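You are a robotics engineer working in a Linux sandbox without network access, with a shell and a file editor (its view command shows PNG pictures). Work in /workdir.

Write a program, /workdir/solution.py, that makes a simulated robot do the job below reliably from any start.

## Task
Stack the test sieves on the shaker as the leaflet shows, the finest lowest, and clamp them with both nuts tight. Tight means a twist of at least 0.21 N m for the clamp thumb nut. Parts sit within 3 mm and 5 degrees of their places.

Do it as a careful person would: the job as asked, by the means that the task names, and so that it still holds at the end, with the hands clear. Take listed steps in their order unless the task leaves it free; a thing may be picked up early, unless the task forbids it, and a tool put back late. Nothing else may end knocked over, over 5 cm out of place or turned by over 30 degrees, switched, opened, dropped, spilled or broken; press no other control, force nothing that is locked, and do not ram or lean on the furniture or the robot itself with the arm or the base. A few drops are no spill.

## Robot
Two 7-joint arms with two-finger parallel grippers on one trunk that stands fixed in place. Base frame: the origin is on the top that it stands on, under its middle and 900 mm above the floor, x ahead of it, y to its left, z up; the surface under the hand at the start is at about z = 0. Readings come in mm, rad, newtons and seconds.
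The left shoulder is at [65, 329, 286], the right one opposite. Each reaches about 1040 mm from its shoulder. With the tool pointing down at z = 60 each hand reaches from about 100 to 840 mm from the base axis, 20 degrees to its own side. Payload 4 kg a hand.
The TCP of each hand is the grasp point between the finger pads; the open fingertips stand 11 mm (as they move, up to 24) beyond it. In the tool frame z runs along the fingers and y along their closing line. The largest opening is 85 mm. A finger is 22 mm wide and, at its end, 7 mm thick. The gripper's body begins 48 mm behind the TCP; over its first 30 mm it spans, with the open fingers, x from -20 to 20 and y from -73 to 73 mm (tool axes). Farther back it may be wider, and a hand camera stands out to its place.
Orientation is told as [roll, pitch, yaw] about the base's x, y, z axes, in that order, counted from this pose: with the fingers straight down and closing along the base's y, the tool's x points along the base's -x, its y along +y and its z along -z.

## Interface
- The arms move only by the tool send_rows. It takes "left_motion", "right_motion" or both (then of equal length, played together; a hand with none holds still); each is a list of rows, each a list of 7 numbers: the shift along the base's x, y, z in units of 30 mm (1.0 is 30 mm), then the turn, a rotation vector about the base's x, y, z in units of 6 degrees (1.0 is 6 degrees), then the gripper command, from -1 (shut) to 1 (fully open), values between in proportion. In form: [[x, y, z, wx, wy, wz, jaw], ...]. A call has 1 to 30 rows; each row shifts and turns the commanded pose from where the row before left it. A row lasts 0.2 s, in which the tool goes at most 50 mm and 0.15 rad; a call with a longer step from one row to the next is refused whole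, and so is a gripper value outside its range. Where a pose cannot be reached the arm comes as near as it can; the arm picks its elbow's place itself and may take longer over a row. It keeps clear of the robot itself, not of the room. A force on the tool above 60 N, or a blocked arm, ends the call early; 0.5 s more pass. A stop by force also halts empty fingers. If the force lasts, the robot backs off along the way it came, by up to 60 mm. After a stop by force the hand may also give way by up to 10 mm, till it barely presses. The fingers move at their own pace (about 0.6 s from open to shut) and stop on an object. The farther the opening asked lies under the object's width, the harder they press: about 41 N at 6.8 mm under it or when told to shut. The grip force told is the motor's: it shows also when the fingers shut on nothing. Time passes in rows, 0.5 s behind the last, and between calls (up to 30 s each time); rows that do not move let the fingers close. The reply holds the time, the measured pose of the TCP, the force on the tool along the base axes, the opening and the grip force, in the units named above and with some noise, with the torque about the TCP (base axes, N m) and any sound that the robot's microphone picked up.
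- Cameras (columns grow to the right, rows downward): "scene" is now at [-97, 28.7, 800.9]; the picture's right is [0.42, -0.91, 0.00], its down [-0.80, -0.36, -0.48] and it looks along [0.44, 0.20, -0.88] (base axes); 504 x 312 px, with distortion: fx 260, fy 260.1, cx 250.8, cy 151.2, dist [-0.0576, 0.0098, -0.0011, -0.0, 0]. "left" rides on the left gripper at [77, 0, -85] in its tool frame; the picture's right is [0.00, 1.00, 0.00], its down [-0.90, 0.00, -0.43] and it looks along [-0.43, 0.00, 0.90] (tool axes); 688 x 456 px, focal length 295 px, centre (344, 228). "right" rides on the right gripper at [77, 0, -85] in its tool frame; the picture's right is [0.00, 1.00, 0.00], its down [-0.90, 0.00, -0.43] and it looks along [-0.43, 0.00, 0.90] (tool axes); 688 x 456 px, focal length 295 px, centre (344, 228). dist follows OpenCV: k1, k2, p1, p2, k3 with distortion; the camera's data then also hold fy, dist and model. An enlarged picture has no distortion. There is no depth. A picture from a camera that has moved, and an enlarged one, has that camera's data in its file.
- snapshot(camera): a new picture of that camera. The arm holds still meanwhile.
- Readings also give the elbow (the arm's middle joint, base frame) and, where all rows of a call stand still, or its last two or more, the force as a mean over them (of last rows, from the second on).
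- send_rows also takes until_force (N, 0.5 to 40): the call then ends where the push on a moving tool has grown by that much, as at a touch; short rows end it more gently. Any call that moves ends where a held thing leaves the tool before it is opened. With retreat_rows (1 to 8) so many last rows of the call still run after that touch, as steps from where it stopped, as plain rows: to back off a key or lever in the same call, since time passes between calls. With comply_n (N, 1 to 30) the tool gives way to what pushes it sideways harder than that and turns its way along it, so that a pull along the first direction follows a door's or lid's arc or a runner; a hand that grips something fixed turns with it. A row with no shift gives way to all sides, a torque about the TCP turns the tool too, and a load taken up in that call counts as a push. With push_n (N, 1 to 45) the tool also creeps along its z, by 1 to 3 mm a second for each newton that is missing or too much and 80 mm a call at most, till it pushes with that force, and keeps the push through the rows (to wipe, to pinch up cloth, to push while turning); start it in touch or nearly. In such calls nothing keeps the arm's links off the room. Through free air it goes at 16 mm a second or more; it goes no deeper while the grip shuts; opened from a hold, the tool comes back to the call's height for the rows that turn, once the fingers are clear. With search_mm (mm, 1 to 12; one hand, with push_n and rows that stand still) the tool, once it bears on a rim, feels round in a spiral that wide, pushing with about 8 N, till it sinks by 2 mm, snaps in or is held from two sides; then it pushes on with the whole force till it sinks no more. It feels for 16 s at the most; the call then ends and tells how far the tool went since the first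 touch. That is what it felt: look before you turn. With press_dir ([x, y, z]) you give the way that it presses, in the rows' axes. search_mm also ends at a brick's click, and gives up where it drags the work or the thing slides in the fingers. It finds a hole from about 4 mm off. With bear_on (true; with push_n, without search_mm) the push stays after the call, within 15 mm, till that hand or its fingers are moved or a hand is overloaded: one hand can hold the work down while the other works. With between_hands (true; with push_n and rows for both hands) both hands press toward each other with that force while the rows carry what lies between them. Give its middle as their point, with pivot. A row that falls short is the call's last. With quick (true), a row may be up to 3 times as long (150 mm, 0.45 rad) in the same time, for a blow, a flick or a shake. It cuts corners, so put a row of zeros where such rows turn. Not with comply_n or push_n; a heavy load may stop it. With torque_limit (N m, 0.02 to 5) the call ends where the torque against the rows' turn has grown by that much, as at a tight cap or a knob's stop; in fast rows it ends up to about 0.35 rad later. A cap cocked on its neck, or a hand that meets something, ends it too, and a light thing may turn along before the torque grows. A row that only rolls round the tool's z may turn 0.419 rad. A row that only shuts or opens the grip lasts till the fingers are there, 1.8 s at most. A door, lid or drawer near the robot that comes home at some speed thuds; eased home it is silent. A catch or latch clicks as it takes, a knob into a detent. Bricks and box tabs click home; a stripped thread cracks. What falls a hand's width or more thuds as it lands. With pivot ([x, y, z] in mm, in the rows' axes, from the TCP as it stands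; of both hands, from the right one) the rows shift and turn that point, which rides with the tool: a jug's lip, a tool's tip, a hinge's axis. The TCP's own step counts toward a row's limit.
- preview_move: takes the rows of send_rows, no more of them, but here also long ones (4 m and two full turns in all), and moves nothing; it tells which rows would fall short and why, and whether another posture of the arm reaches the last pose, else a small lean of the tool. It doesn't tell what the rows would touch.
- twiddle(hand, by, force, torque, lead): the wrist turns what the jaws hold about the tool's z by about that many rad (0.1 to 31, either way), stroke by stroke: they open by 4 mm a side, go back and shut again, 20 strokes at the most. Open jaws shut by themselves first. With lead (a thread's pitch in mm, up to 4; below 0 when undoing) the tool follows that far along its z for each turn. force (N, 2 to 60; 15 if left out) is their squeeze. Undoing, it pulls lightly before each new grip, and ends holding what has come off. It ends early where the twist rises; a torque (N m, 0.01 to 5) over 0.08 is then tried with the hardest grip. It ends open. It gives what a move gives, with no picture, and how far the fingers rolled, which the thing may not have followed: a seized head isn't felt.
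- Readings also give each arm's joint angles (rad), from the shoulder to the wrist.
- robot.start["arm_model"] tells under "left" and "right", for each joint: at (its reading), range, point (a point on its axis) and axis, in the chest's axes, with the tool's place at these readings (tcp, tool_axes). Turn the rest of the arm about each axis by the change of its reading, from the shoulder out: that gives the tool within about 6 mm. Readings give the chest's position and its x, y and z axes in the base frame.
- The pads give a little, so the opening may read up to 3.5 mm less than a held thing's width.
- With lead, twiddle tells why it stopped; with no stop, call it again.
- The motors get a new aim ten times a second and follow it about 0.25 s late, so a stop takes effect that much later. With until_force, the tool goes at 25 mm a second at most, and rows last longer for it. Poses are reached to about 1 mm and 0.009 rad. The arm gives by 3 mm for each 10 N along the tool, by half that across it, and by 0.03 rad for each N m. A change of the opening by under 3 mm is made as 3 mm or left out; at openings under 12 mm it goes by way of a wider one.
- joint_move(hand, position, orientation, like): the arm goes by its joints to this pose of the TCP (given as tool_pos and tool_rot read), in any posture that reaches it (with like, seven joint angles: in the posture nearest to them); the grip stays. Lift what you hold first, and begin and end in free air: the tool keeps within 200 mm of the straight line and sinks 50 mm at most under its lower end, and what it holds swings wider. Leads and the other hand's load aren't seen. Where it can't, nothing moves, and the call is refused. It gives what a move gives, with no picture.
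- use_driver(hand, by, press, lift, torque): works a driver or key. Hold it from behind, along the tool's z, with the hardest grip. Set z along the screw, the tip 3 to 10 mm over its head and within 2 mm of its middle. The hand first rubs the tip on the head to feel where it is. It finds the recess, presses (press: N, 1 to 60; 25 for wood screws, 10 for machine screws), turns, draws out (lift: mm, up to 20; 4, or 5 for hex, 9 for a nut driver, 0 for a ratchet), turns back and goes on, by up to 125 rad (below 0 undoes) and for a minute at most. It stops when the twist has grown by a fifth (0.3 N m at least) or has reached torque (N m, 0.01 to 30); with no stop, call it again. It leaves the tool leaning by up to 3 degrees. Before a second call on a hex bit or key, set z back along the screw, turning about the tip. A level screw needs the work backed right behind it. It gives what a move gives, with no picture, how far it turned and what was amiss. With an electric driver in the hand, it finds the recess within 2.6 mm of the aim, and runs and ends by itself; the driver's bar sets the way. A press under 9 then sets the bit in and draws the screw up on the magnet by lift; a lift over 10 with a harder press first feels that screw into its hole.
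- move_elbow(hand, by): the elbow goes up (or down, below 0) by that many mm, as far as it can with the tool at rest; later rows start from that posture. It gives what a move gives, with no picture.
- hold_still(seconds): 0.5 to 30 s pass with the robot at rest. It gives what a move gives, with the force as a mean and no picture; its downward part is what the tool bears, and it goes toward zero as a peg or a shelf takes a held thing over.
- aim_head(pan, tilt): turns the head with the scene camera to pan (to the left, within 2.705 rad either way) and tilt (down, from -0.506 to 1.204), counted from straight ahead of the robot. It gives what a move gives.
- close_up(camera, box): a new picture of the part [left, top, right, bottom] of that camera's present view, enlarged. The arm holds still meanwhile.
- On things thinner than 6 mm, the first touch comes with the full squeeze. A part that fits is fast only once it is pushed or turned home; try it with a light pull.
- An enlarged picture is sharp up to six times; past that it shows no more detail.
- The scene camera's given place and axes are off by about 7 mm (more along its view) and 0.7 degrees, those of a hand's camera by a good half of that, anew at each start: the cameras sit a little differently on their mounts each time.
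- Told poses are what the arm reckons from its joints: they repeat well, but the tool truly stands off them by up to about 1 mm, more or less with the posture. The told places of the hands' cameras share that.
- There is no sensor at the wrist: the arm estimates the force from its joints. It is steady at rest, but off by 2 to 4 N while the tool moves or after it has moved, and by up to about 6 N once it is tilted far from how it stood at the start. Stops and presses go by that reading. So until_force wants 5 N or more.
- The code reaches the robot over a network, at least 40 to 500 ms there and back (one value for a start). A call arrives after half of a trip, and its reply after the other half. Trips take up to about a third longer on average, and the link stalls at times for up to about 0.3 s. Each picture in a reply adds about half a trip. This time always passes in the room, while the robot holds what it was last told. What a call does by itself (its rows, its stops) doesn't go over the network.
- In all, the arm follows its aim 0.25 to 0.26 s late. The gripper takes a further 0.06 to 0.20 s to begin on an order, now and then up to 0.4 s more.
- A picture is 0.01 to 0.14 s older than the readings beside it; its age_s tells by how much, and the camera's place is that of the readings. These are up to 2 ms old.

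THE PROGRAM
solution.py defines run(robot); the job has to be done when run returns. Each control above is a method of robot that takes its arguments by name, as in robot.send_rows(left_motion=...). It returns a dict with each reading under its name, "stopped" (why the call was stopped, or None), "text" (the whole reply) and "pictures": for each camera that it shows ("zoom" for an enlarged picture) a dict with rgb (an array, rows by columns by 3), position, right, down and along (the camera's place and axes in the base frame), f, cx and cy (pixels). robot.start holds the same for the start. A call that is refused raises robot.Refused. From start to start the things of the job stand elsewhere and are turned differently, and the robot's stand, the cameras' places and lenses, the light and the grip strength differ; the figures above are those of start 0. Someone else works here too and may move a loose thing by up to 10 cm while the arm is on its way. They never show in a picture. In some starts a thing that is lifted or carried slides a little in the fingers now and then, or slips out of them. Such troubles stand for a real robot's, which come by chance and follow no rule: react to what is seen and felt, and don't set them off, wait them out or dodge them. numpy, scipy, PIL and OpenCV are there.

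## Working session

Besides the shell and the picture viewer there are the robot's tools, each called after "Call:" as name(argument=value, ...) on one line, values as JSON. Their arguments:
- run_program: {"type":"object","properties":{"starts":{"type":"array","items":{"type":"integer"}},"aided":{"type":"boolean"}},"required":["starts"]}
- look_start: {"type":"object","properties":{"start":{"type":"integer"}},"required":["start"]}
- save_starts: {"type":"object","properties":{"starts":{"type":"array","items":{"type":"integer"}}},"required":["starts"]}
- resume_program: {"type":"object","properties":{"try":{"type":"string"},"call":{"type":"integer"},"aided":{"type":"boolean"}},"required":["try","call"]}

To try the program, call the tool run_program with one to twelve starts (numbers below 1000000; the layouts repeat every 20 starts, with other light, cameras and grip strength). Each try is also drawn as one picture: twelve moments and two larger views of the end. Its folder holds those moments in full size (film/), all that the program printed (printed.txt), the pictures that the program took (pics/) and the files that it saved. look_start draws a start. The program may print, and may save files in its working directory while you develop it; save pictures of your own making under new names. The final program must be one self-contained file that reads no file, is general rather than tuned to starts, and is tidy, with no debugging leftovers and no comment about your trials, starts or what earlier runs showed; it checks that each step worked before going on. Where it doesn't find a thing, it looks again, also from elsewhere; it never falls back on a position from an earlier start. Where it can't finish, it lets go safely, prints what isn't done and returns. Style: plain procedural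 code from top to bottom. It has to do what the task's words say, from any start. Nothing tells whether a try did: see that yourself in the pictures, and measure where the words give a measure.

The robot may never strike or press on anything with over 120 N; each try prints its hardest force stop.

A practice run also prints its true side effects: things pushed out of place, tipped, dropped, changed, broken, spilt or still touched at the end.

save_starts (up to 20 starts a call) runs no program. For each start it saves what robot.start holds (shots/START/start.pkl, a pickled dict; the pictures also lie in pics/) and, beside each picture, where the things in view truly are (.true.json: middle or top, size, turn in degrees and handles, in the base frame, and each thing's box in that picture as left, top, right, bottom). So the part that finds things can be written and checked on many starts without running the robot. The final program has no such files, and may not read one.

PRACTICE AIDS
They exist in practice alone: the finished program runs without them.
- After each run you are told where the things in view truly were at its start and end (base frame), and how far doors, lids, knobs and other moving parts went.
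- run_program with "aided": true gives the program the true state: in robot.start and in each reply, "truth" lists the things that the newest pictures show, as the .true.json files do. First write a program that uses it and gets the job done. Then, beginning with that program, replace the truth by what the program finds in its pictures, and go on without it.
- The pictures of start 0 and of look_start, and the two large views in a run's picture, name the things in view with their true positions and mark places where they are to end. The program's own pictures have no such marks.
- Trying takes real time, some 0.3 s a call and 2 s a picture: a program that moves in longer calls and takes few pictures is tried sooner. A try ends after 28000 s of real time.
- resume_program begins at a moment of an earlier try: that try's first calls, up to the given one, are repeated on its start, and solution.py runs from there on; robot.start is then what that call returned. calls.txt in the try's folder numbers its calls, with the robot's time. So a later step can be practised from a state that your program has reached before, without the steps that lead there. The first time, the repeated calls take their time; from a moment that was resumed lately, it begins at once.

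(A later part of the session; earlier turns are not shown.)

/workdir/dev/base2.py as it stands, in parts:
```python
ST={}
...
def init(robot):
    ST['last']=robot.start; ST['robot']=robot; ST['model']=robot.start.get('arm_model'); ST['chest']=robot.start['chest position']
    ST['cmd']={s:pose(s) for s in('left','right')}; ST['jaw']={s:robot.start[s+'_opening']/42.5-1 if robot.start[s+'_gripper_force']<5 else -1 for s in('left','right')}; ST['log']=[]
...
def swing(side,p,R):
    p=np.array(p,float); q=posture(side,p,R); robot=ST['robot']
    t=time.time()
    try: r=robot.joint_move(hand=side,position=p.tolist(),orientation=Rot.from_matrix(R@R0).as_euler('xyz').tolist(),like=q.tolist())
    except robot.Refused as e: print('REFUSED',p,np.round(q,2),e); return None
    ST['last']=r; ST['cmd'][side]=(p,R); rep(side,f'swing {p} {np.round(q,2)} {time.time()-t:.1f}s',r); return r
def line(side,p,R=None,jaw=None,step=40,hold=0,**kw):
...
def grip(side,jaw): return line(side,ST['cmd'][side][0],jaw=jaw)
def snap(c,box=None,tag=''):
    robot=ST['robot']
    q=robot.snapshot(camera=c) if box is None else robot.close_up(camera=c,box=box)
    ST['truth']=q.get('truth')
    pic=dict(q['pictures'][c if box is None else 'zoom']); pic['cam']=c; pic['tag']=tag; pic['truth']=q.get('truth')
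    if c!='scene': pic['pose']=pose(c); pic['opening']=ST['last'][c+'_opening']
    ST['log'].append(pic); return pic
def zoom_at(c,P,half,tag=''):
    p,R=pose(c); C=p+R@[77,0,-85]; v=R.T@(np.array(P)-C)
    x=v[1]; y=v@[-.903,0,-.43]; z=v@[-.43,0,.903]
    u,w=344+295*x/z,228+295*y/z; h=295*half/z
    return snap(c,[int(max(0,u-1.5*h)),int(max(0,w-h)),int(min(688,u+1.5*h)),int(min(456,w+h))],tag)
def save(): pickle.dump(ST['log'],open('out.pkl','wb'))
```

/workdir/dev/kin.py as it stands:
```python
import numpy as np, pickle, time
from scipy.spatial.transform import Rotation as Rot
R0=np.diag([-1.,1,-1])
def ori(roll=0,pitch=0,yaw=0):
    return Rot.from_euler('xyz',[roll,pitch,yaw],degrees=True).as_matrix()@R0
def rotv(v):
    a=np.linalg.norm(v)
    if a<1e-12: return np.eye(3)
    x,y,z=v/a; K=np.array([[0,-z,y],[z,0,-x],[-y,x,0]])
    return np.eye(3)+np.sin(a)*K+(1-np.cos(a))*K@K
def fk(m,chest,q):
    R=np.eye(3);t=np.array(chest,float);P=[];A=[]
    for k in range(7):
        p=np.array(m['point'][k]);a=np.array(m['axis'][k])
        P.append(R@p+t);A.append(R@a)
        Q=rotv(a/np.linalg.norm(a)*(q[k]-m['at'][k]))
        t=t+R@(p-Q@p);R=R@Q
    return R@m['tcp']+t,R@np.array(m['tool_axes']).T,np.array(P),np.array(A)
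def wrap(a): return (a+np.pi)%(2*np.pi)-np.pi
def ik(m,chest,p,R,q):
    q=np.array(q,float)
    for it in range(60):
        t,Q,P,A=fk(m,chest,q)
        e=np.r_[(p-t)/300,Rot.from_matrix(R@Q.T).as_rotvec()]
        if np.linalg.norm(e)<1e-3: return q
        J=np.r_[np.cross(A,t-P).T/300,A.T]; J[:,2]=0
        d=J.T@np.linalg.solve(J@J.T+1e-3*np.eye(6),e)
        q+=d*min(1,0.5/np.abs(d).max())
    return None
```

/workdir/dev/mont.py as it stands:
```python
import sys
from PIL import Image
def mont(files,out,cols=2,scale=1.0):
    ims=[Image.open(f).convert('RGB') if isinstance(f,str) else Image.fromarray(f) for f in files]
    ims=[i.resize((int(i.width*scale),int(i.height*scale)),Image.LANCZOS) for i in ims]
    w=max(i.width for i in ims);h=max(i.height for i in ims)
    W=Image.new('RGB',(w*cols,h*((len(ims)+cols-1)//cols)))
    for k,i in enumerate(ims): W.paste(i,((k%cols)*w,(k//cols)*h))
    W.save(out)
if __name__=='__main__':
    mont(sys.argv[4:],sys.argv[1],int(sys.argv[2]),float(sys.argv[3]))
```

View /workdir/dev/m.png

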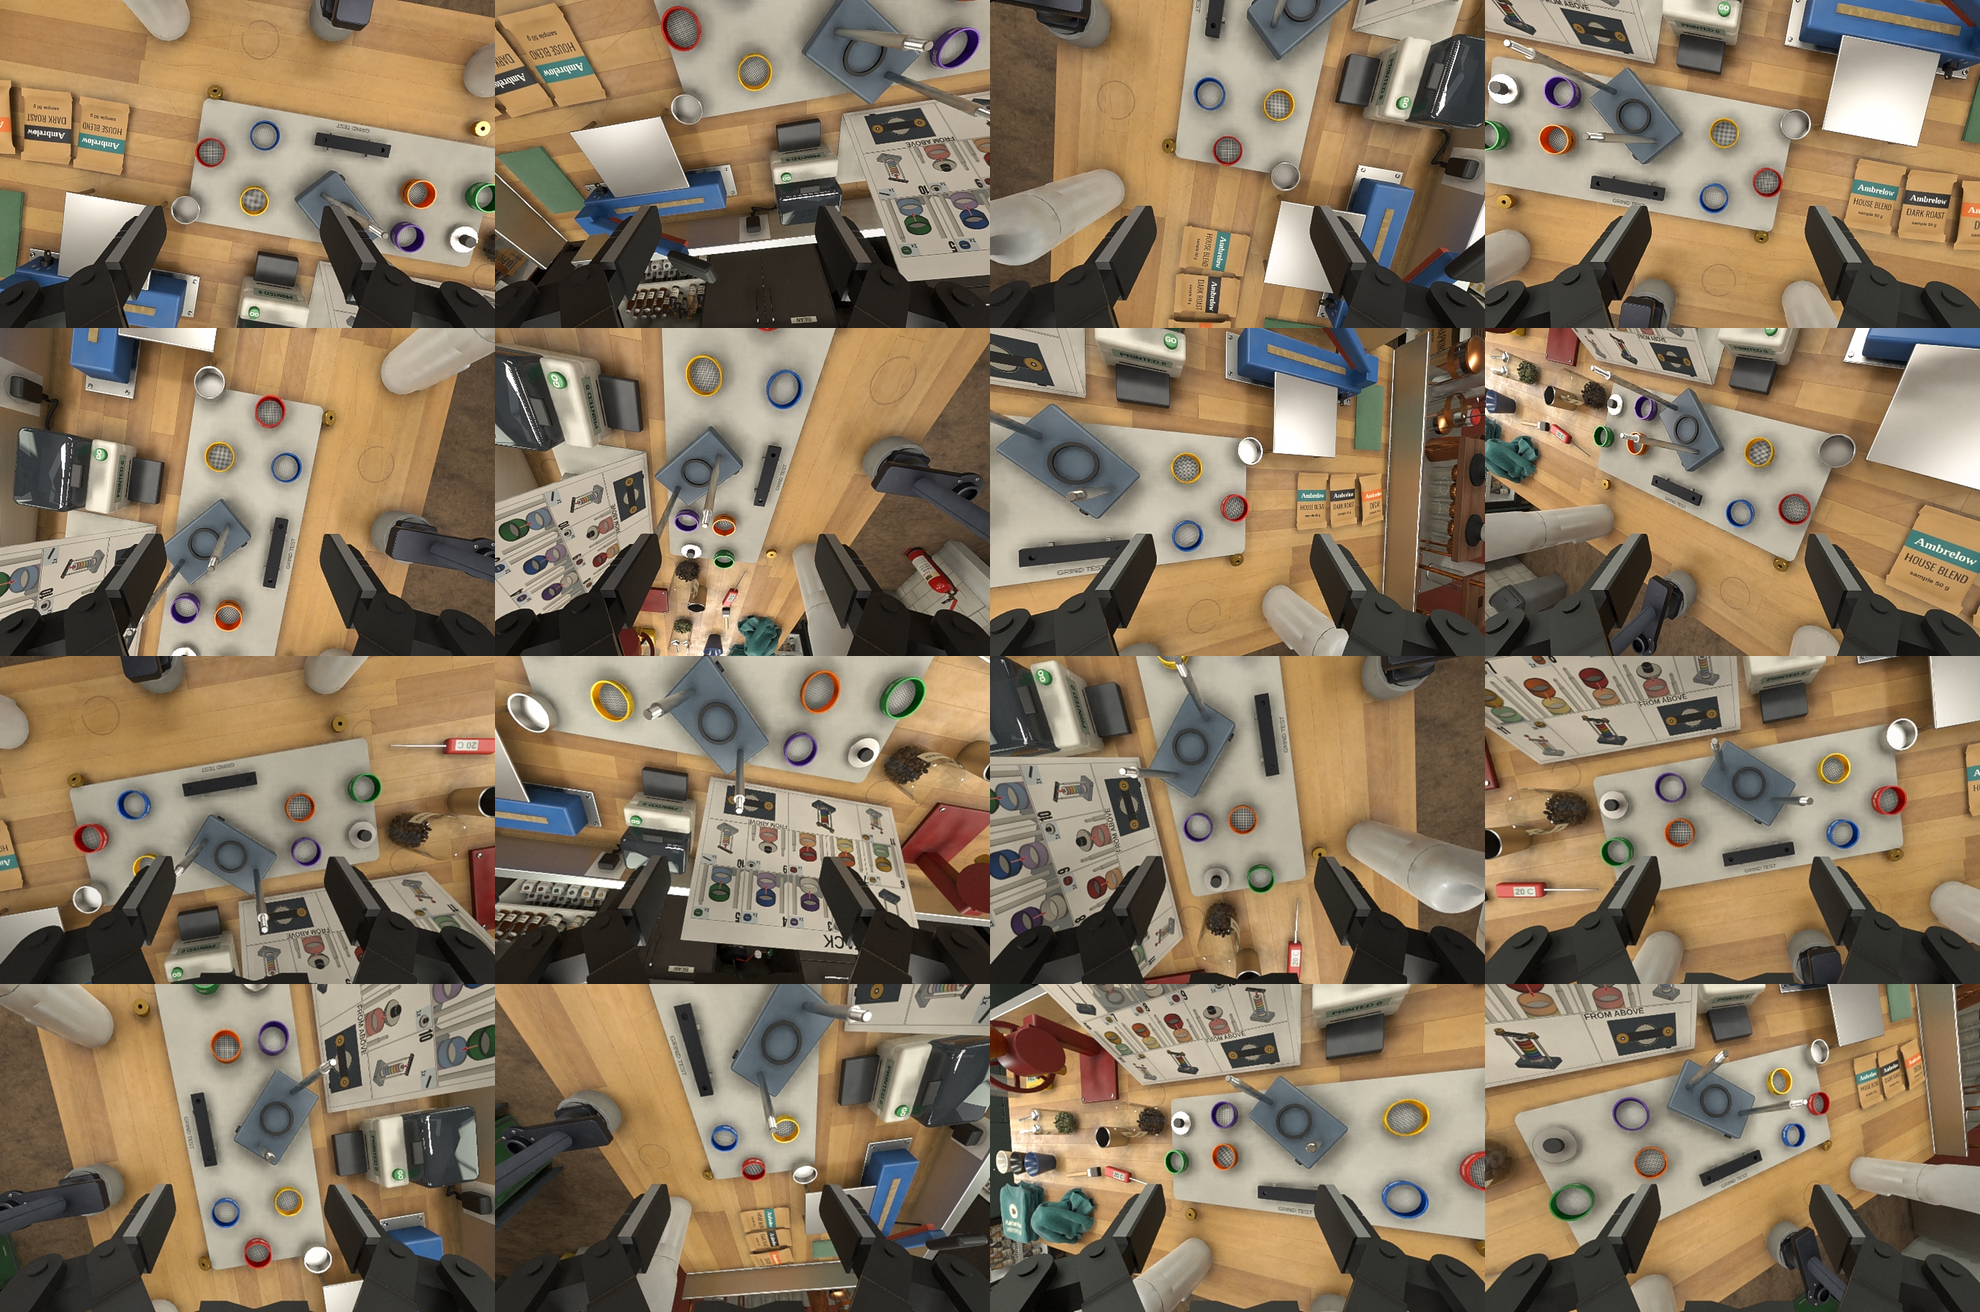

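```bash
cd /workdir; cat > dev/cal.py <<'E'
import numpy as np, cv2, pickle, time, sys
from scipy.optimize import least_squares
from scipy.spatial.transform import Rotation as Rot
np.set_printoptions(precision=2,suppress=True,linewidth=170)
def axes(p):
    U,_,V=np.linalg.svd(np.array([p['right'],p['down'],p['along']],float).T); return U@V
def project(v,P):
    X=(P-v['C'])@v['A']; z=np.maximum(X[...,2],1e-3)
    return np.stack([v['cx']+v['f']*X[...,0]/z,v['cy']+v['f']*X[...,1]/z],-1)
def view(p,d=np.zeros(6),off=-0.5):
    A=axes(p); return dict(rgb=p['rgb'],C=np.array(p['position'])+A@d[:3],A=A@Rot.from_rotvec(d[3:6]).as_matrix(),f=p['f'],cx=p['cx']+off,cy=p['cy']+off)
def features(v):
    s=1.1; X,Y=np.meshgrid(np.arange(0,720,s),np.arange(-650,700,s))
    uv=project(v,np.dstack([X,Y,0*X+10])).astype(np.float32)
    g=cv2.cvtColor(v['rgb'],cv2.COLOR_RGB2GRAY)
    top=cv2.remap(g,uv,None,cv2.INTER_CUBIC)
    m=np.zeros(g.shape,np.uint8); m[6:275,6:-6]=255; m[:350,245:440]=255; m[:6]=0
    mask=cv2.remap(m,uv,None,cv2.INTER_NEAREST)
    sift=cv2.SIFT_create(1500,contrastThreshold=0.015)
    kp=sift.detect(top,mask)
    kp=list({(round(k.pt[0]),round(k.pt[1])):k for k in kp}.values())
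    for k in kp:k.angle=0
    kp,de=sift.compute(top,kp)
    xy=np.array([k.pt for k in kp])-0.25
    P=np.c_[xy[:,0]*s,xy[:,1]*s-650,0*xy[:,0]+10]
    X=(P-v['C'])@v['A']
    return X/np.linalg.norm(X,axis=1,keepdims=True),de
def gaps(Ca,Da,Cb,Db):
    n=np.cross(Da,Db); s=np.linalg.norm(n,axis=1); n=n/s[:,None]; b=Cb-Ca
    ta=np.sum(np.cross(b,Db)*n,1)/s; tb=np.sum(np.cross(b,Da)*n,1)/s
    return np.sum(b*n,1),ta,tb
def matches(V):
    F=[features(v) for v in V]; M=[]
    bf=cv2.BFMatcher()
    for i in range(len(V)):
        for j in range(i):
            mm=[(a.queryIdx,a.trainIdx) for a,b in bf.knnMatch(F[i][1],F[j][1],k=2) if a.distance<0.7*b.distance]
            if not mm: continue
            a,b=np.array(mm).T; a=F[i][0][a]; b=F[j][0][b]
            g,ta,tb=gaps(V[i]['C'],a@V[i]['A'].T,V[j]['C'],b@V[j]['A'].T)
            z=V[i]['C'][2]+ta*(a@V[i]['A'].T)[:,2]
            ok=(abs(g)<25)&(ta>100)&(tb>100)&(z>-60)
            M+= [(i,j,x,y) for x,y in zip(a[ok],b[ok])]
    return [np.array(x) for x in zip(*M)]
def calibrate(pics,M=None,sig=(0.3,0.0007),usef=False,verbose=True):
    V=[view(p) for p in pics]; n=len(V)
    I,J,a,b=M if M is not None else matches(V)
    hand=np.array([p['cam']=='left' for p in pics]).astype(int)
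    C0=np.array([v['C'] for v in V]);A0=np.array([v['A'] for v in V])
    def cams(x):
        d=x[:14].reshape(2,7)[hand]; e=x[14:].reshape(n,6)
        C=C0+np.einsum('nij,nj->ni',A0,d[:,:3]+e[:,:3]*sig[0]); A=A0@Rot.from_rotvec(d[:,3:6]*.001+e[:,3:]*sig[1]).as_matrix()
        A=A*np.c_[np.ones((n,2)),1+d[:,6]*.001][:,None,:]
        return C,A
    def err(x):
        C,A=cams(x)
        Da=np.einsum('nij,nj->ni',A[I],a);Db=np.einsum('nij,nj->ni',A[J],b)
        g,ta,tb=gaps(C[I],Da,C[J],Db)
        return g/np.hypot(ta,tb)*295,C[I]+ta[:,None]*Da
    x=np.zeros(14+6*n); pr=np.r_[np.tile([.2]*3+[.1]*3+[.1 if usef else 100],2),np.ones(6*n)]
    for c in (3,1.5,.7,.5,.5):
        w=1/np.sqrt(1+(err(x)[0]/c)**2)/c
        r=least_squares(lambda x:np.r_[err(x)[0]*w,x*pr],x,max_nfev=3,method='lm') if 0 else None
        for it in range(2):
            f=lambda x:np.r_[err(x)[0]*w,x*pr]
            f0=f(x); Jc=np.array([(f(x+1e-3*e)-f0)/1e-3 for e in np.eye(len(x))]).T
            x=x-np.linalg.lstsq(Jc,f0,rcond=None)[0]
    e,P=err(x); sd=np.sqrt(np.diag(np.linalg.inv(Jc.T@Jc)))
    if verbose:
        print('n',len(e),'med',np.median(abs(e)).round(3),'R',x[:7],'L',x[7:14],'sd',sd[:7],'view rms',x[14:].reshape(n,6).std(0))
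        h,ed=np.histogram(P[abs(e)<.5,2],np.arange(-6,6,.25)); print('  table z mode',ed[h.argmax()]+.125)
    d=x[:14].reshape(2,7)[:,:6]*[1,1,1,.001,.001,.001]
    return {'right':d[0],'left':d[1]},P[abs(e)<.5]
if __name__=='__main__':
  for run in sys.argv[1:]:
    L=[p for p in pickle.load(open(f'runs/{run}/out.pkl','rb')) if p['tag']=='cal']
    for p in L[:1]+L[8:9]:
        t,R=p['pose']; print(R.T@(np.array(p['position'])-t),(R.T@axes(p)).ravel()*100)
    t=time.time(); d,P=calibrate(L); print(time.time()-t)
    calibrate(L,usef=True)
    calibrate(L[:8]);calibrate(L[8:])
    calibrate([L[i] for i in (0,2,3,4,8,10,11,12)])
    calibrate([L[i] for i in (0,2,4,6,7,8,10,12,14,15)])
    pickle.dump(d,open(f'runs/{run}/cal.pkl','wb'))
E
python3 dev/cal.py 006_start0 006_start2
```

```text
[ 76.33   0.36 -83.97] [ -0.04 -90.23 -43.12 100.     0.04  -0.17   0.17 -43.12  90.23]
[ 76.01   0.68 -84.58] [ -0.04 -90.26 -43.04 100.    -0.06   0.04  -0.06 -43.04  90.26]
n 6440 med 0.201 R [ 2.27 -0.31  2.92  9.63 -0.83 -1.31 -0.  ] L [-2.25 -0.28  0.7  -7.17  6.43 -2.51  0.  ] sd [0.19 0.25 0.4  0.51 0.42 0.68 0.01] view rms [0.34 0.63 0.86 0.69 0.51 0.28]
  table z mode 4.125
6.431690216064453
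n 6440 med 0.201 R [ 2.24 -0.27  3.88  9.77 -0.79 -1.28 -2.41] L [-2.24 -0.27  0.43 -7.15  6.41 -2.48  0.66] sd [0.19 0.25 0.66 0.51 0.42 0.68 1.35] view rms [0.34 0.64 0.85 0.68 0.5  0.3 ]
  table z mode 3.625
n 1913 med 0.219 R [ 2.32 -0.38  3.44  9.78 -0.9  -1.43 -0.  ] L [ 0. -0.  0.  0.  0.  0.  0.] sd [0.21 0.3  0.67 0.57 0.51 1.25 0.01] view rms [0.26 0.26 0.25 0.36 0.39 0.3 ]
  table z mode 3.875
n 2565 med 0.175 R [0. 0. 0. 0. 0. 0. 0.] L [-2.25 -0.46  0.61 -7.75  6.95 -4.64  0.  ] sd [ 5.    5.    5.   10.   10.   10.    0.01] view rms [0.33 0.73 0.95 0.65 0.46 0.22]
  table z mode 4.625
n 1463 med 0.204 R [ 2.49  0.06  2.29 10.45 -1.32 -1.51 -0.  ] L [-2.55 -0.09  0.18 -6.7   7.44 -2.46 -0.  ] sd [0.3  0.61 3.06 1.1  0.61 1.23 0.01] view rms [0.28 0.32 0.66 0.35 0.45 0.28]
  table z mode 5.625
n 2019 med 0.213 R [ 2.6  -0.26  2.8  10.07 -1.38 -1.48 -0.  ] L [-2.73 -0.02  0.79 -7.02  7.73 -2.7   0.  ] sd [0.35 0.44 0.68 0.93 0.7  0.98 0.01] view rms [0.27 0.59 0.87 0.65 0.42 0.26]
  table z mode 5.375
[ 76.1    0.46 -83.93] [ -0.13 -90.37 -42.82 100.    -0.08  -0.14   0.09 -42.83  90.37]
[ 77.3    0.49 -84.24] [  0.08 -90.28 -43.   100.     0.1   -0.02   0.06 -43.    90.28]
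n 6851 med 0.227 R [-3.71 -1.31  2.92  4.13  1.37  2.84 -0.  ] L [-0.08  1.38 -6.04  4.49 -3.13 -3.9  -0.  ] sd [0.18 0.23 0.4  0.46 0.41 0.7  0.01] view rms [0.58 0.44 0.37 0.59 0.58 0.25]
  table z mode 4.875
6.187894105911255
n 6851 med 0.228 R [-3.73 -1.27  4.03  4.27  1.43  2.81 -2.66] L [-0.08  1.41 -4.93  4.59 -3.16 -3.87 -2.58] sd [0.18 0.23 0.66 0.46 0.41 0.7  1.3 ] view rms [0.57 0.45 0.38 0.58 0.63 0.3 ]
  table z mode 4.875
n 2536 med 0.223 R [-3.78 -1.46  3.56  4.17  1.26  4.02 -0.  ] L [-0.  0.  0. -0.  0. -0.  0.] sd [0.2  0.28 0.66 0.52 0.52 1.25 0.01] view rms [0.2  0.28 0.3  0.31 0.22 0.11]
  table z mode 5.375
n 2185 med 0.2 R [0. 0. 0. 0. 0. 0. 0.] L [-0.13  1.31 -6.35  4.1  -3.88 -0.01 -0.  ] sd [ 5.    5.    5.   10.   10.   10.    0.01] view rms [0.23 0.2  0.25 0.28 0.37 0.25]
  table z mode 2.125
n 1472 med 0.22 R [-3.67 -1.45  5.34  4.65  1.35  1.12 -0.  ] L [-0.34  0.96 -3.46  4.12 -2.69 -5.37 -0.  ] sd [0.31 0.56 3.04 0.92 0.65 1.23 0.01] view rms [0.31 0.24 0.32 0.16 0.28 0.15]
  table z mode 5.375
n 2255 med 0.255 R [-3.59 -1.23  2.22  4.26  1.06  1.78 -0.  ] L [-0.19  1.28 -6.48  4.22 -3.32 -4.88 -0.  ] sd [0.34 0.37 0.68 0.78 0.71 1.   0.01] view rms [0.37 0.4  0.29 0.58 0.43 0.26]
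  table z mode 5.625
```

```bash
cd /workdir; cat > /tmp/a.py <<'E'
import sys; sys.path.insert(0,'dev')
from cal import *
from kin import R0
for side in('left','right'):
    o=[]
    for s in range(20):
        d=pickle.load(open(f'shots/{s}/start.pkl','rb')); p=d['pictures'][side]
        t=np.array(d[side+'_tool_pos']);R=Rot.from_euler('xyz',d[side+'_tool_rot']).as_matrix()@R0
        o.append(np.r_[R.T@(p['position']-t),(R.T@axes(p)).ravel()*1000])
    o=np.array(o);print(o.mean(0),'\n',o.std(0))
for run in ('006_start0','006_start2'):
    L=[p for p in pickle.load(open(f'runs/{run}/out.pkl','rb')) if p['tag']=='cal']
    d,P=calibrate(L)
    h,e=np.histogram(P[:,2],np.arange(-4,16,1)); print(dict(zip(e.tolist(),h.tolist())))
im=np.zeros((720,1350,3),np.uint8)
for p in P[np.argsort(P[:,2])]:
    z=p[2]; c=(255,255,255) if abs(z)<1.5 else (255,0,0) if z<0 else (0,255,0) if z<8 else (0,255,255) if z<16 else (0,0,255) if z<50 else (255,0,255)
    cv2.circle(im,(int(700-p[1]),int(720-p[0])),2,c,-1)
cv2.imwrite('dev/m.png',im)
E
python3 /tmp/a.py
```

```text
[  76.8     0.11  -84.3     0.03 -902.77 -430.12 1000.     -0.13    0.35   -0.37 -430.12  902.77] 
 [0.57 0.42 0.23 0.92 0.39 0.82 0.   0.85 1.05 0.99 0.82 0.39]
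[  76.81    0.09  -83.76   -0.04 -902.81 -430.03 1000.     -0.1     0.13   -0.16 -430.03  902.81] 
 [0.21 0.16 0.19 1.12 0.4  0.84 0.   0.98 1.11 0.97 0.84 0.4 ]
n 6440 med 0.201 R [ 2.27 -0.31  2.92  9.63 -0.83 -1.31 -0.  ] L [-2.25 -0.28  0.7  -7.17  6.43 -2.51  0.  ] sd [0.19 0.25 0.4  0.51 0.42 0.68 0.01] view rms [0.34 0.63 0.86 0.69 0.51 0.28]
  table z mode 4.125
{-4: 13, -3: 11, -2: 25, -1: 16, 0: 21, 1: 31, 2: 36, 3: 55, 4: 59, 5: 68, 6: 76, 7: 83, 8: 76, 9: 117, 10: 157, 11: 236, 12: 136, 13: 91, 14: 88}
n 6851 med 0.227 R [-3.71 -1.31  2.92  4.13  1.37  2.84 -0.  ] L [-0.08  1.38 -6.04  4.49 -3.13 -3.9  -0.  ] sd [0.18 0.23 0.4  0.46 0.41 0.7  0.01] view rms [0.58 0.44 0.37 0.59 0.58 0.25]
  table z mode 4.875
{-4: 28, -3: 26, -2: 34, -1: 56, 0: 38, 1: 40, 2: 64, 3: 59, 4: 73, 5: 89, 6: 99, 7: 131, 8: 139, 9: 98, 10: 96, 11: 111, 12: 166, 13: 82, 14: 79}
```

View /workdir/dev/m.png

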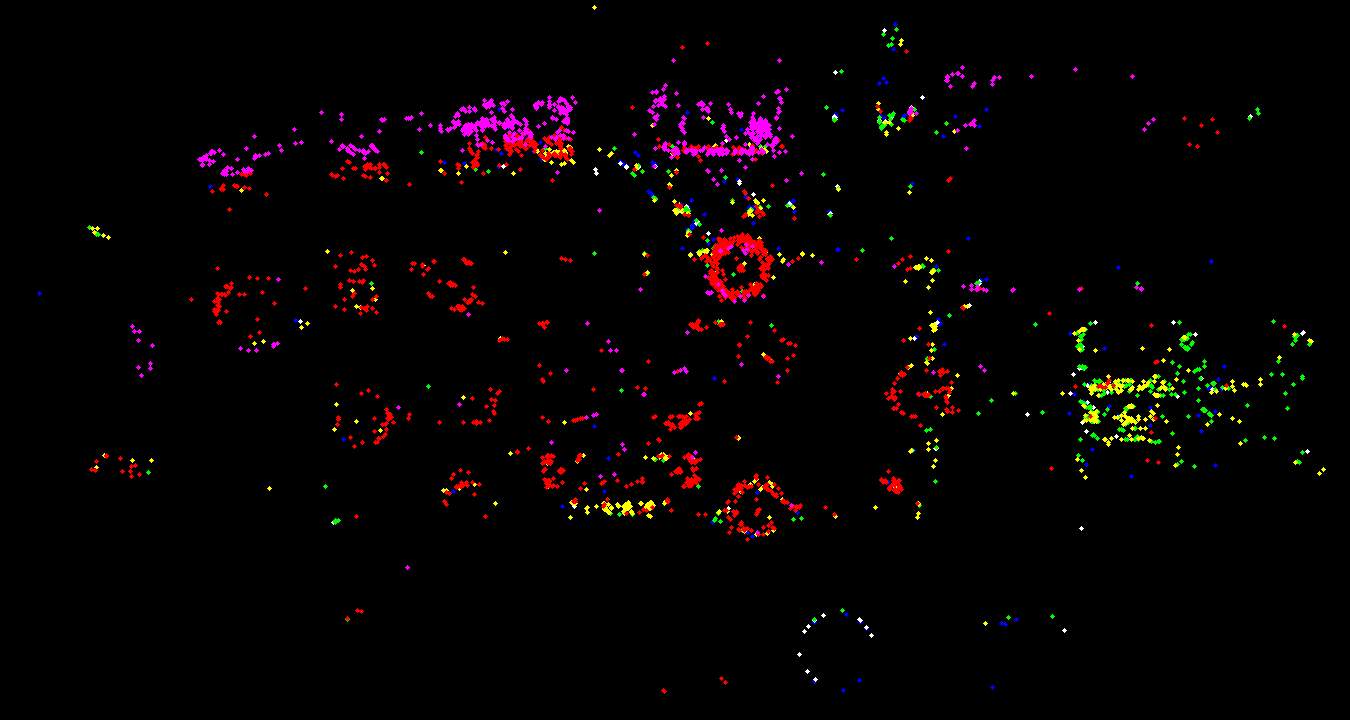

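```bash
cd /workdir; cat > /tmp/a.py <<'E'
import sys; sys.path.insert(0,'dev')
from cal import *
from kin import R0
M=np.array([[0,-.9028,-.4301],[1,0,0],[0,-.4301,.9028]])
for run in ('006_start0','006_start2'):
    L=[p for p in pickle.load(open(f'runs/{run}/out.pkl','rb')) if p['tag']=='cal']
    for p in L[:16 if run[-1]=='0' else 16:2]:
        t,R=p['pose']; R2=axes(p)@M.T
        print(p['cam'],R2.T@(p['position']-t),Rot.from_matrix(R2@R.T).as_rotvec()*1000, p['position']-R2@[76.8,0,-84]-t)
for s in range(0,20,2):
    d=pickle.load(open(f'shots/{s}/start.pkl','rb'));o=[]
    for side in('left','right'):
        p=d['pictures'][side];t=np.array(d[side+'_tool_pos']);R2=axes(p)@M.T; o+=[p['position']-R2@[76.8,0,-84]-t]
    print(s,o,d['left_joint angles'][:3])
E
python3 /tmp/a.py
```

```text
right [ 76.24   0.18 -84.07] [-1.52 -1.48  0.26] [ 0.52  0.27 -0.13]
right [ 76.51  -0.18 -83.76] [-0.52  1.12 -0.65] [-0.14 -0.24 -0.31]
right [ 76.47  -0.17 -83.93] [ 0.65  0.93 -1.72] [ 0.12  0.31 -0.18]
right [ 76.26  -0.57 -83.83] [ 0.65  0.26 -1.63] [-0.45  0.37 -0.57]
left [ 75.98   0.7  -84.61] [ 0.37 -0.42 -0.59] [1.08 0.52 0.29]
left [ 76.33  -0.63 -84.55] [ 1.55 -0.84 -3.44] [0.72 0.48 0.4 ]
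left [ 77.05   0.31 -84.02] [ 0.15  0.58 -2.29] [0.34 0.17 0.1 ]
left [ 77.23  -0.3  -83.95] [-0.47  0.59 -0.77] [0.42 0.22 0.22]
right [ 76.27   0.29 -83.77] [-1.62  1.78 -0.97] [ 0.37  0.36 -0.4 ]
right [ 76.94   0.13 -83.61] [ 0.42  0.2  -0.37] [ 0.08  0.26 -0.34]
right [ 76.19  -0.19 -83.77] [-0.93  1.06 -0.53] [ 0.1   0.52 -0.43]
right [ 76.23  -0.29 -83.95] [ 1.15 -1.24 -1.48] [-0.52  0.15 -0.35]
left [ 77.31   0.51 -84.24] [-0.28  0.17  1.01] [-0.31  0.57  0.39]
left [ 76.66   0.39 -84.66] [-0.65 -1.14 -1.15] [-0.33  0.37  0.6 ]
left [ 76.78  -0.73 -84.53] [-1.9   0.36 -1.11] [-0.75 -0.07  0.48]
left [ 76.23  -0.18 -84.17] [-0.6  -0.06 -8.98] [-0.59  0.2   0.02]
0 [array([0.17, 0.32, 0.27]), array([ 0.2 , -0.08, -0.52])] [1.677, -0.36, 1.161]
2 [array([-0.54,  0.12,  0.46]), array([-0.23,  0.14, -0.33])] [2.162, -0.737, 1.269]
4 [array([-0.91,  0.21,  0.1 ]), array([-0.28,  0.01, -0.26])] [-0.328, 0.377, -0.723]
6 [array([ 0.32, -0.65,  0.23]), array([-0.21, -0.08, -0.32])] [-0.077, 0.408, -0.787]
8 [array([-0.71, -0.44,  0.18]), array([-0.47,  0.19, -0.26])] [-0.08, 0.281, -0.632]
10 [array([0.43, 0.34, 0.42]), array([ 0.12,  0.28, -0.48])] [2.087, -0.574, 1.581]
12 [array([ 0.31, -0.49,  0.42]), array([ 0.31, -0.17, -0.41])] [-0.01, 0.201, -0.475]
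14 [array([ 0.79, -0.09,  0.4 ]), array([-0.24,  0.14, -0.44])] [0.271, 0.377, -0.393]
16 [array([ 0.51, -0.39,  0.3 ]), array([ 0.05,  0.26, -0.16])] [-0.646, 0.45, -1.201]
18 [array([0.6 , 0.04, 0.49]), array([ 0.14,  0.49, -0.05])] [-0.496, 0.412, -1.3]
```

```bash
cd /workdir; cat dev/kin.py dev/base2.py > solution.py; cat >> solution.py <<'E'
def run(robot):
    init(robot)
    def settle(): ST['last']=robot.hold_still(seconds=0.5)
    swing('left',[250,560,450],ori(0,0,90))
    swing('right',[350,80,300],ori(0,0,0)); settle()
    zoom_at('right',[350,80,235],50,'tips'); zoom_at('right',[350,80,45],70,'base'); zoom_at('right',[250,80,30],60,'bar')
    swing('right',[350,80,300],ori(0,0,-180)); settle()
    zoom_at('right',[350,80,235],50,'tips'); zoom_at('right',[350,80,45],70,'base'); zoom_at('right',[250,80,30],70,'bar')
    swing('right',[350,-120,300],ori(0,-30,45)); settle()
    zoom_at('right',[350,22,220],22,'tip'); zoom_at('right',[350,80,45],60,'base')
    swing('right',[250,-120,300],ori(0,0,90))
    line('right',[250,-120,90],ori(0,-40,90)); settle()
    zoom_at('right',[250,40,25],25,'bar');zoom_at('right',[350,80,45],50,'base')
    line('right',[250,-120,300],ori(0,0,90))
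    swing('right',[440,250,350],ori(0,0,90))
    line('right',[440,290,120],ori(0,0,90)); settle()
    zoom_at('right',[440,349,24],35,'lid'); zoom_at('right',[439,252,30],40,'sieve')
    line('right',[440,349,120],ori(0,0,90),jaw=.2); settle()
    zoom_at('right',[440,349,24],35,'lid')
    line('right',[440,349,45]); grip('right',-1)
    line('right',[440,349,150]); snap('right',tag='lidheld')
    line('right',[440,349,350])
    swing('right',[400,-60,440],ori(0,0,90))
    swing('left',[400,200,440],ori(0,-64.6,-90));settle()
    zoom_at('left',[400,-60,420],30,'lidside')
    save()
E
```

```text
(no output)
```

Call:
run_program(starts=[2])

```text
start 2: the program crashed; ended at 47 s after 21 calls; force stops 0; side effects: none; picture: runs/007_start2/film.png
truly, at the start (base frame, mm): sieve shaker middle [350.0, 80.0, 123.0], turned -90.0 degrees; catch pan middle [363.0, -66.0, 25.0], turned -75.0 degrees; test sieve middle [439.0, 252.0, 25.0], turned -55.0 degrees; test sieve middle [211.0, -57.0, 25.0], turned 17.0 degrees; test sieve middle [303.0, 340.0, 25.0], turned 97.0 degrees; test sieve middle [452.0, -39.0, 25.0], turned 32.0 degrees; test sieve middle [323.0, 230.0, 25.0], turned -10.0 degrees; test sieve middle [327.0, -223.0, 25.0], turned -167.0 degrees; sieve lid middle [440.0, 349.0, 24.0], turned -108.0 degrees; clamp bar middle [250.0, 80.0, 25.0], turned -90.0 degrees; clamp thumb nut middle [235.0, 238.0, 20.0], turned -32.0 degrees; clamp thumb nut middle [235.0, -195.0, 20.0], turned -90.0 degrees; print key middle [593.0, -60.0, 79.0], slid to -0.0 (shut 0.0, open 3.0); label printer cover middle [661.0, -20.0, 91.0], turned to -0.0 degrees (shut 0.0, open 95.0); sieve stack leaflet middle [636.0, 309.0, 133.0],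 turned -83.0 degrees; roasted bean jar middle [410.0, 450.0, 50.0], turned -90.0 degrees
truly, at the end (base frame, mm): sieve shaker middle [350.0, 80.0, 123.0], turned -90.0 degrees; catch pan middle [363.0, -66.0, 25.0], turned -75.0 degrees; test sieve middle [439.0, 252.0, 25.0], turned -55.0 degrees; test sieve middle [211.0, -57.0, 25.0], turned 17.0 degrees; test sieve middle [303.0, 340.0, 25.0], turned 97.0 degrees; test sieve middle [452.0, -39.0, 25.0], turned 32.0 degrees; test sieve middle [323.0, 230.0, 25.0], turned -10.0 degrees; test sieve middle [327.0, -223.0, 25.0], turned -167.0 degrees; sieve lid middle [440.0, 349.0, 24.0], turned -108.0 degrees; clamp bar middle [250.0, 80.0, 25.0], turned -90.0 degrees; clamp thumb nut middle [235.0, 238.0, 20.0], turned -32.0 degrees; clamp thumb nut middle [235.0, -195.0, 20.0], turned -90.0 degrees; sieve board middle [335.0, 80.0, 10.0], turned -90.0 degrees; cup of grounds middle [370.0, 580.0, 33.0], turned -90.0 degrees; probe thermometer middle [248.0, 543.0, 9.0], turned -100.0 degrees; print key middle [593.0, -60.0, 79.0], slid to -0.0 (shut 0.0, open 3.0)
truly, parts that move: print key slides from 0 (shut) to 3 (open) mm: -0 at the start, -0 to -0 on the way, -0 at the end; label printer cover turns from 0 (shut) to 95 (open) degrees: -0 at the start, -0 to -0 on the way, -0 at the end; sealer jaw turns from -24 (shut) to 0 (open) degrees: -24 at the start, -24 to -24 on the way, -24 at the end
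left swing [250. 560. 450.] [-0.88 -0.03  0.    1.43  0.    1.74  2.46] 6.2s -> [250.3, 559.7, 450.0] [-0.004, 0.0, 1.567] F [1.4, -0.3, 0.2] 85.3 [-0.744, -0.033, 0.136, 1.433, 0.002, 1.738, 2.456] None 8.5
right swing [350.  80. 300.] [0.95 0.47 0.   1.26 0.   1.41 2.19] 2.0s -> [350.4, 79.7, 299.6] [-0.002, 0.001, -0.002] F [-1.9, -0.4, -0.3] 85.3 [0.946, 0.476, -0.01, 1.257, 0.005, 1.41, 2.185] None 11.2
right swing [350.  80. 300.] [ 0.95  0.47  0.    1.26  0.    1.41 -0.95] 7.1s -> [350.1, 79.8, 299.7] [-0.003, 0.0, -3.142] F [-0.8, 0.3, -0.4] 85.3 [0.963, 0.471, 0.021, 1.264, -0.012, 1.403, -0.942] None 24.3
right swing [ 350. -120.  300.] [ 0.5  -0.19  0.    2.19 -0.23  0.65 -2.71] 4.1s -> [350.3, -119.9, 299.8] [0.001, -0.527, 0.784] F [-0.5, 0.6, 0.1] 85.3 [0.469, -0.188, -0.023, 2.192, -0.251, 0.646, -2.688] None 33.3
right swing [ 250. -120.  300.] [ 0.83 -0.04  0.    1.92  0.    1.26 -2.4 ] 2.0s -> [250.0, -119.4, 300.2] [0.002, 0.002, 1.569] F [-2.2, 0.9, -0.5] 85.3 [0.723, -0.031, -0.105, 1.915, -0.003, 1.26, -2.398] None 38.5
right line [ 250. -120.   90.] -> [250.0, -119.9, 150.8] [0.0, -0.495, 1.572] F [-3.4, 0.8, 0.1] 85.3 [0.278, 0.136, -0.042, 2.531, -1.023, 0.55, -0.976] None 41.7
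right line [ 250. -120.  300.] -> [250.7, -120.0, 362.1] [-0.002, 0.199, 1.569] F [-1.7, 1.2, -0.8] 85.3 [0.616, 0.059, -0.361, 1.644, 0.134, 1.606, -2.559] None 47.2
Traceback (most recent call last):
  File "solution.py", line 94, in run
    swing('right',[440,250,350],ori(0,0,90))
    ~~~~~^^^^^^^^^^^^^^^^^^^^^^^^^^^^^^^^^^^
  File "solution.py", line 50, in swing
    try: r=robot.joint_move(hand=side,position=p.tolist(),orientation=Rot.from_matrix(R@R0).as_euler('xyz').tolist(),like=q.tolist())
                                                                                                                          ^^^^^^^^
AttributeError: 'NoneType' object has no attribute 'tolist'
```

```bash
cd /workdir/runs/007_start2/pics; ls *zoom.png; python3 ../../../dev/mont.py /workdir/dev/m.png 3 0.9 $(ls *zoom.png)
```

```text
005_zoom.png
006_zoom.png
008_zoom.png
012_zoom.png
013_zoom.png
014_zoom.png
018_zoom.png
019_zoom.png
024_zoom.png
025_zoom.png
```

View /workdir/dev/m.png

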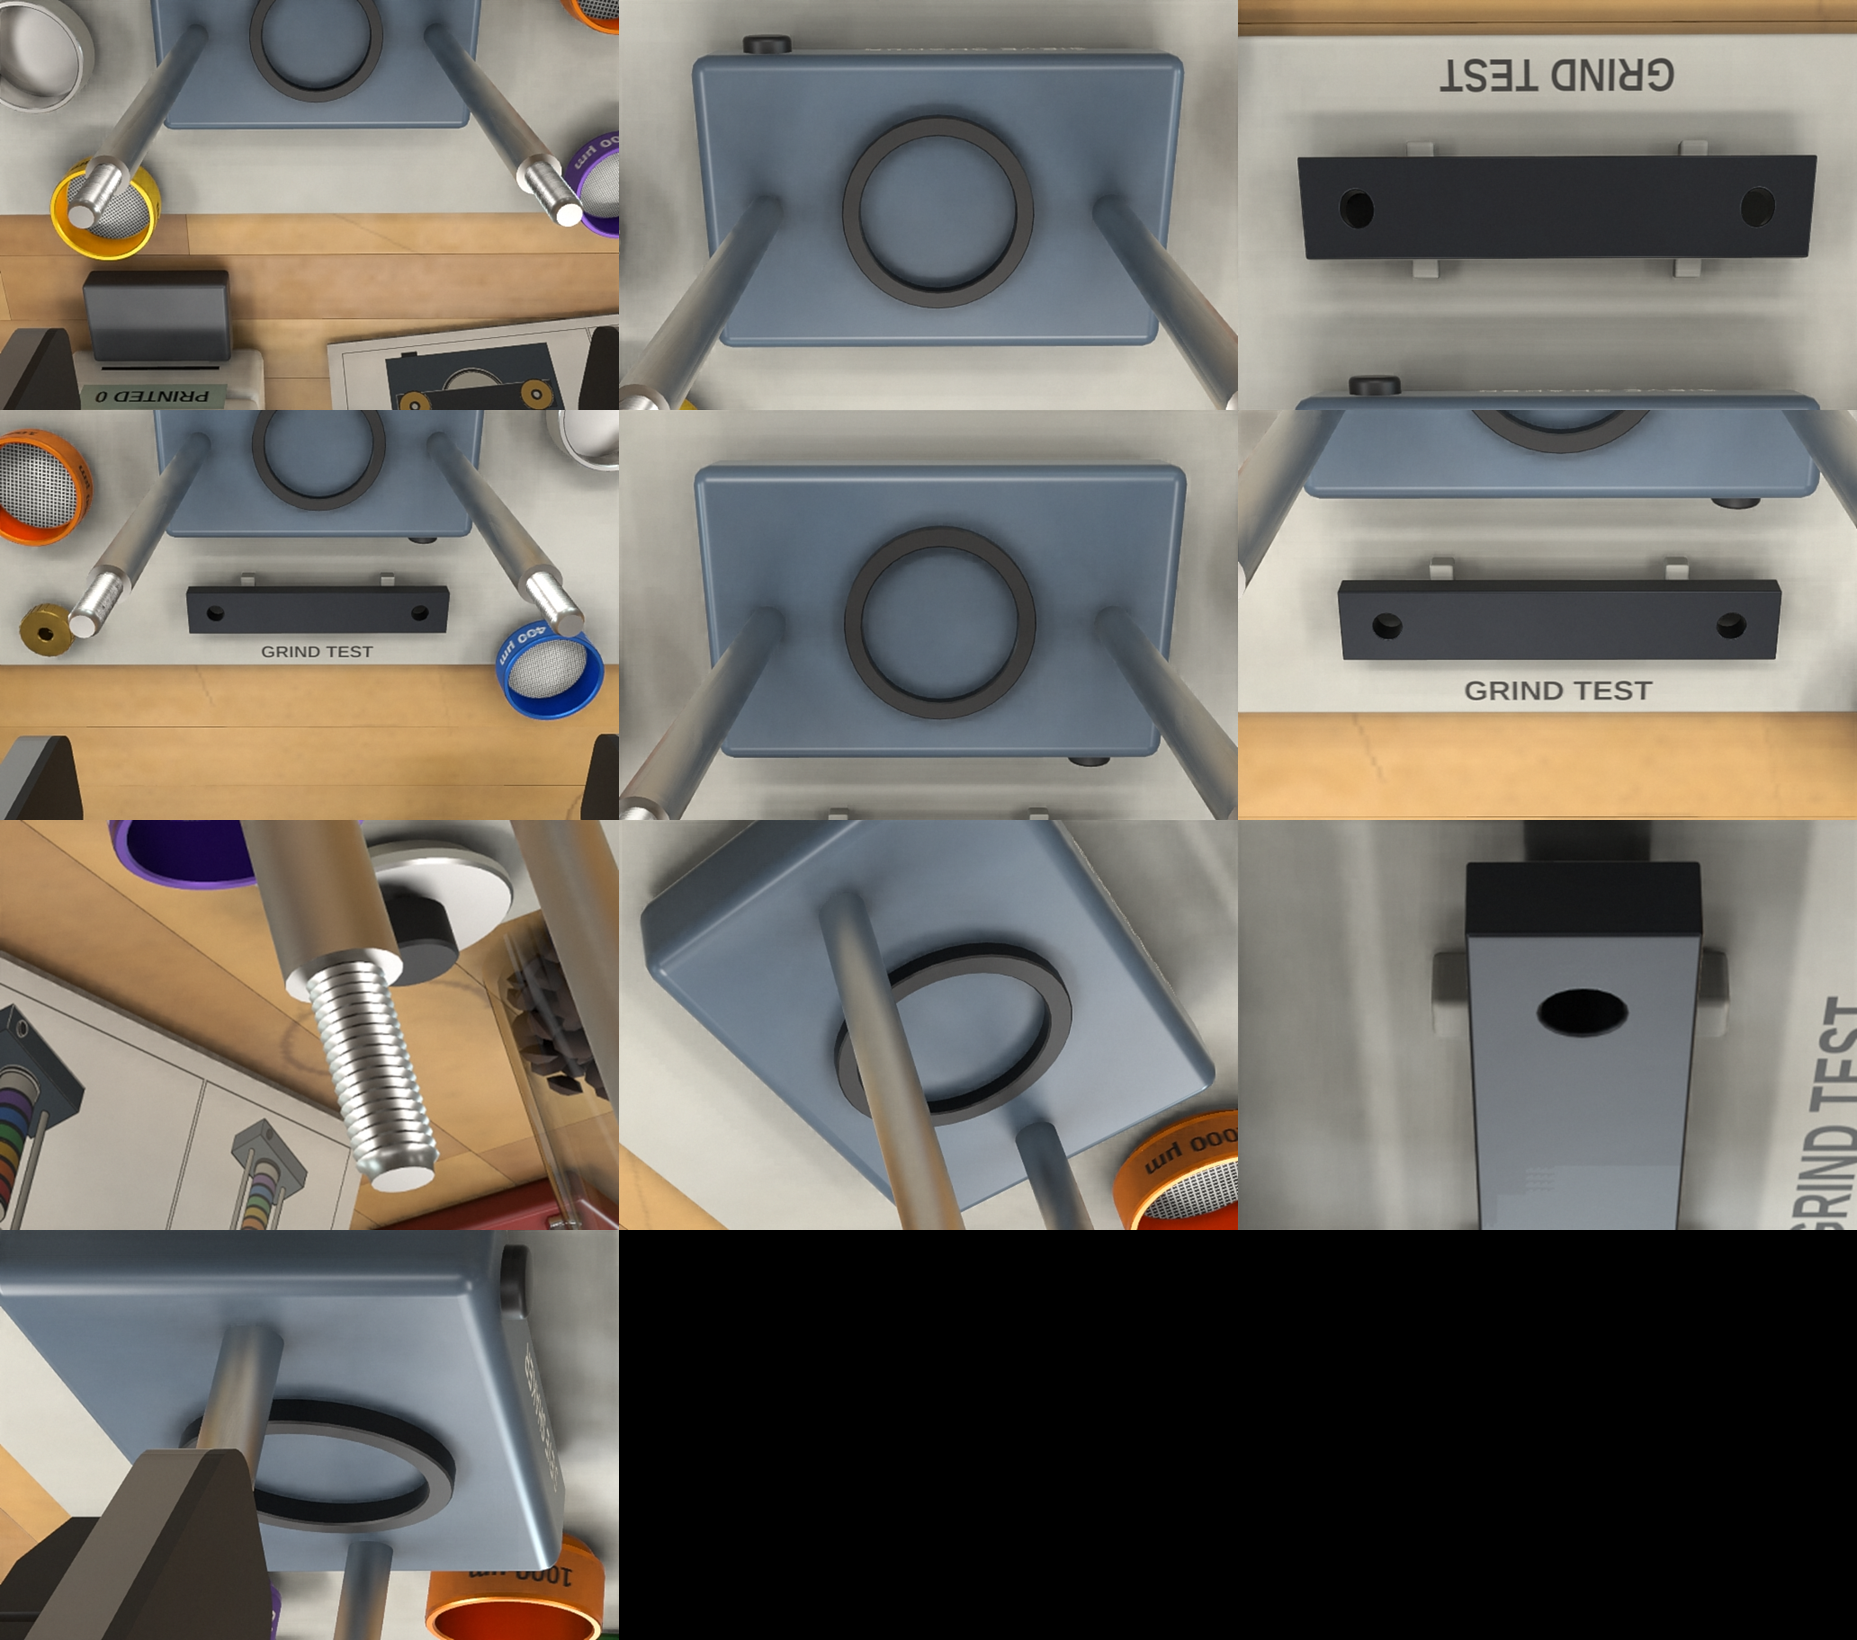

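```bash
cd /workdir; cat > /tmp/a.py <<'E'
import sys,json; sys.path.insert(0,'dev')
from cal import *
from PIL import Image
d=pickle.load(open('runs/006_start2/cal.pkl','rb'))
names='005 006 008 012 013 014 018 019 024 025'.split()
V=[]
for n in names:
    p=json.load(open(f'runs/007_start2/pics/{n}_zoom.json')); p['rgb']=np.array(Image.open(f'runs/007_start2/pics/{n}_zoom.png'))
    V.append(view(p,d['right']))
def ray(x,y):
    k=int(x//619)+3*int(y//410); v=V[k]; u=(x%619)/.9-.5; w=(y%410)/.9-.5
    D=v['A']@[(u-v['cx'])/v['f'],(w-v['cy'])/v['f'],1]; return v['C'],D/np.linalg.norm(D)
def tri(*pts):
    A=np.zeros((3,3));b=np.zeros(3);rs=[ray(*p) for p in pts]
    for C,D in rs: M=np.eye(3)-np.outer(D,D);A+=M;b+=M@C
    P=np.linalg.solve(A,b); return P,np.array([np.linalg.norm(np.cross(P-C,D)) for C,D in rs])
def at(x,y,z): C,D=ray(x,y); return C+D*(z-C[2])/D[2]
print('tipA',tri((81,215),(570,625),(402,1177)))
print('tipB',tri((569,215),(83,627)))
print('shoulderA',tri((108,173),(540,583),(344,976)))
print('ringtop',tri((938,213),(940,624),(953,1040)))
print('holeA',tri((1357,208),(1731,626),(1583,1012)))
print('holeB',tri((1758,207),(1388,626)))
for z in (46,47,48): print('ring',z,at(1034,213,z)-at(842,213,z),at(1016,213,z)-at(860,213,z))
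print('hole dia',at(1628,1012,30)-at(1537,1012,30),'bar w',at(1703,935,30)-at(1466,935,30))
print('rod',at(403,965,210)-at(286,985,210),'tip',at(434,1172,235)-at(371,1182,235),'thr',at(440,1160,233)-at(356,1172,233))
print('ring h',at(900,1126,47),at(985,960,47),at(985,942,42),at(1000,942,41))
print('rest',at(1408,143,20),at(1433,143,20),at(1414,277,20),at(1702,277,20))
E
python3 /tmp/a.py
```

```text
tipA (array([349.49,  21.81, 233.73]), array([0.05, 0.15, 0.16]))
tipB (array([349.58, 137.96, 234.39]), array([0.08, 0.08]))
shoulderA (array([349.46,  21.92, 209.71]), array([0.24, 0.35, 0.25]))
ringtop (array([349.17,  80.13,  47.38]), array([0.26, 0.78, 0.82]))
holeA (array([249.48,  21.96,  29.54]), array([0.35, 0.14, 0.35]))
holeB (array([249.2 , 137.97,  28.83]), array([0.02, 0.02]))
ring 46 [ 0.21 64.8   0.  ] [ 0.17 52.65  0.  ]
ring 47 [ 0.21 64.6   0.  ] [ 0.17 52.49  0.  ]
ring 48 [ 0.21 64.41  0.  ] [ 0.17 52.33  0.  ]
hole dia [-10.3    0.04   0.  ] bar w [-25.66   0.09   0.  ]
rod [-10.89   4.95   0.  ] tip [-5.52  2.27  0.  ] thr [-7.29  3.4   0.  ]
ring h [376.55 101.67  47.  ] [329.27  61.04  47.  ] [327.48  59.99  42.  ] [324.77  63.79  41.  ]
rest [231.99  36.47  20.  ] [232.01  43.74  20.  ] [266.94  36.26  20.  ] [267.21 124.01  20.  ]
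```

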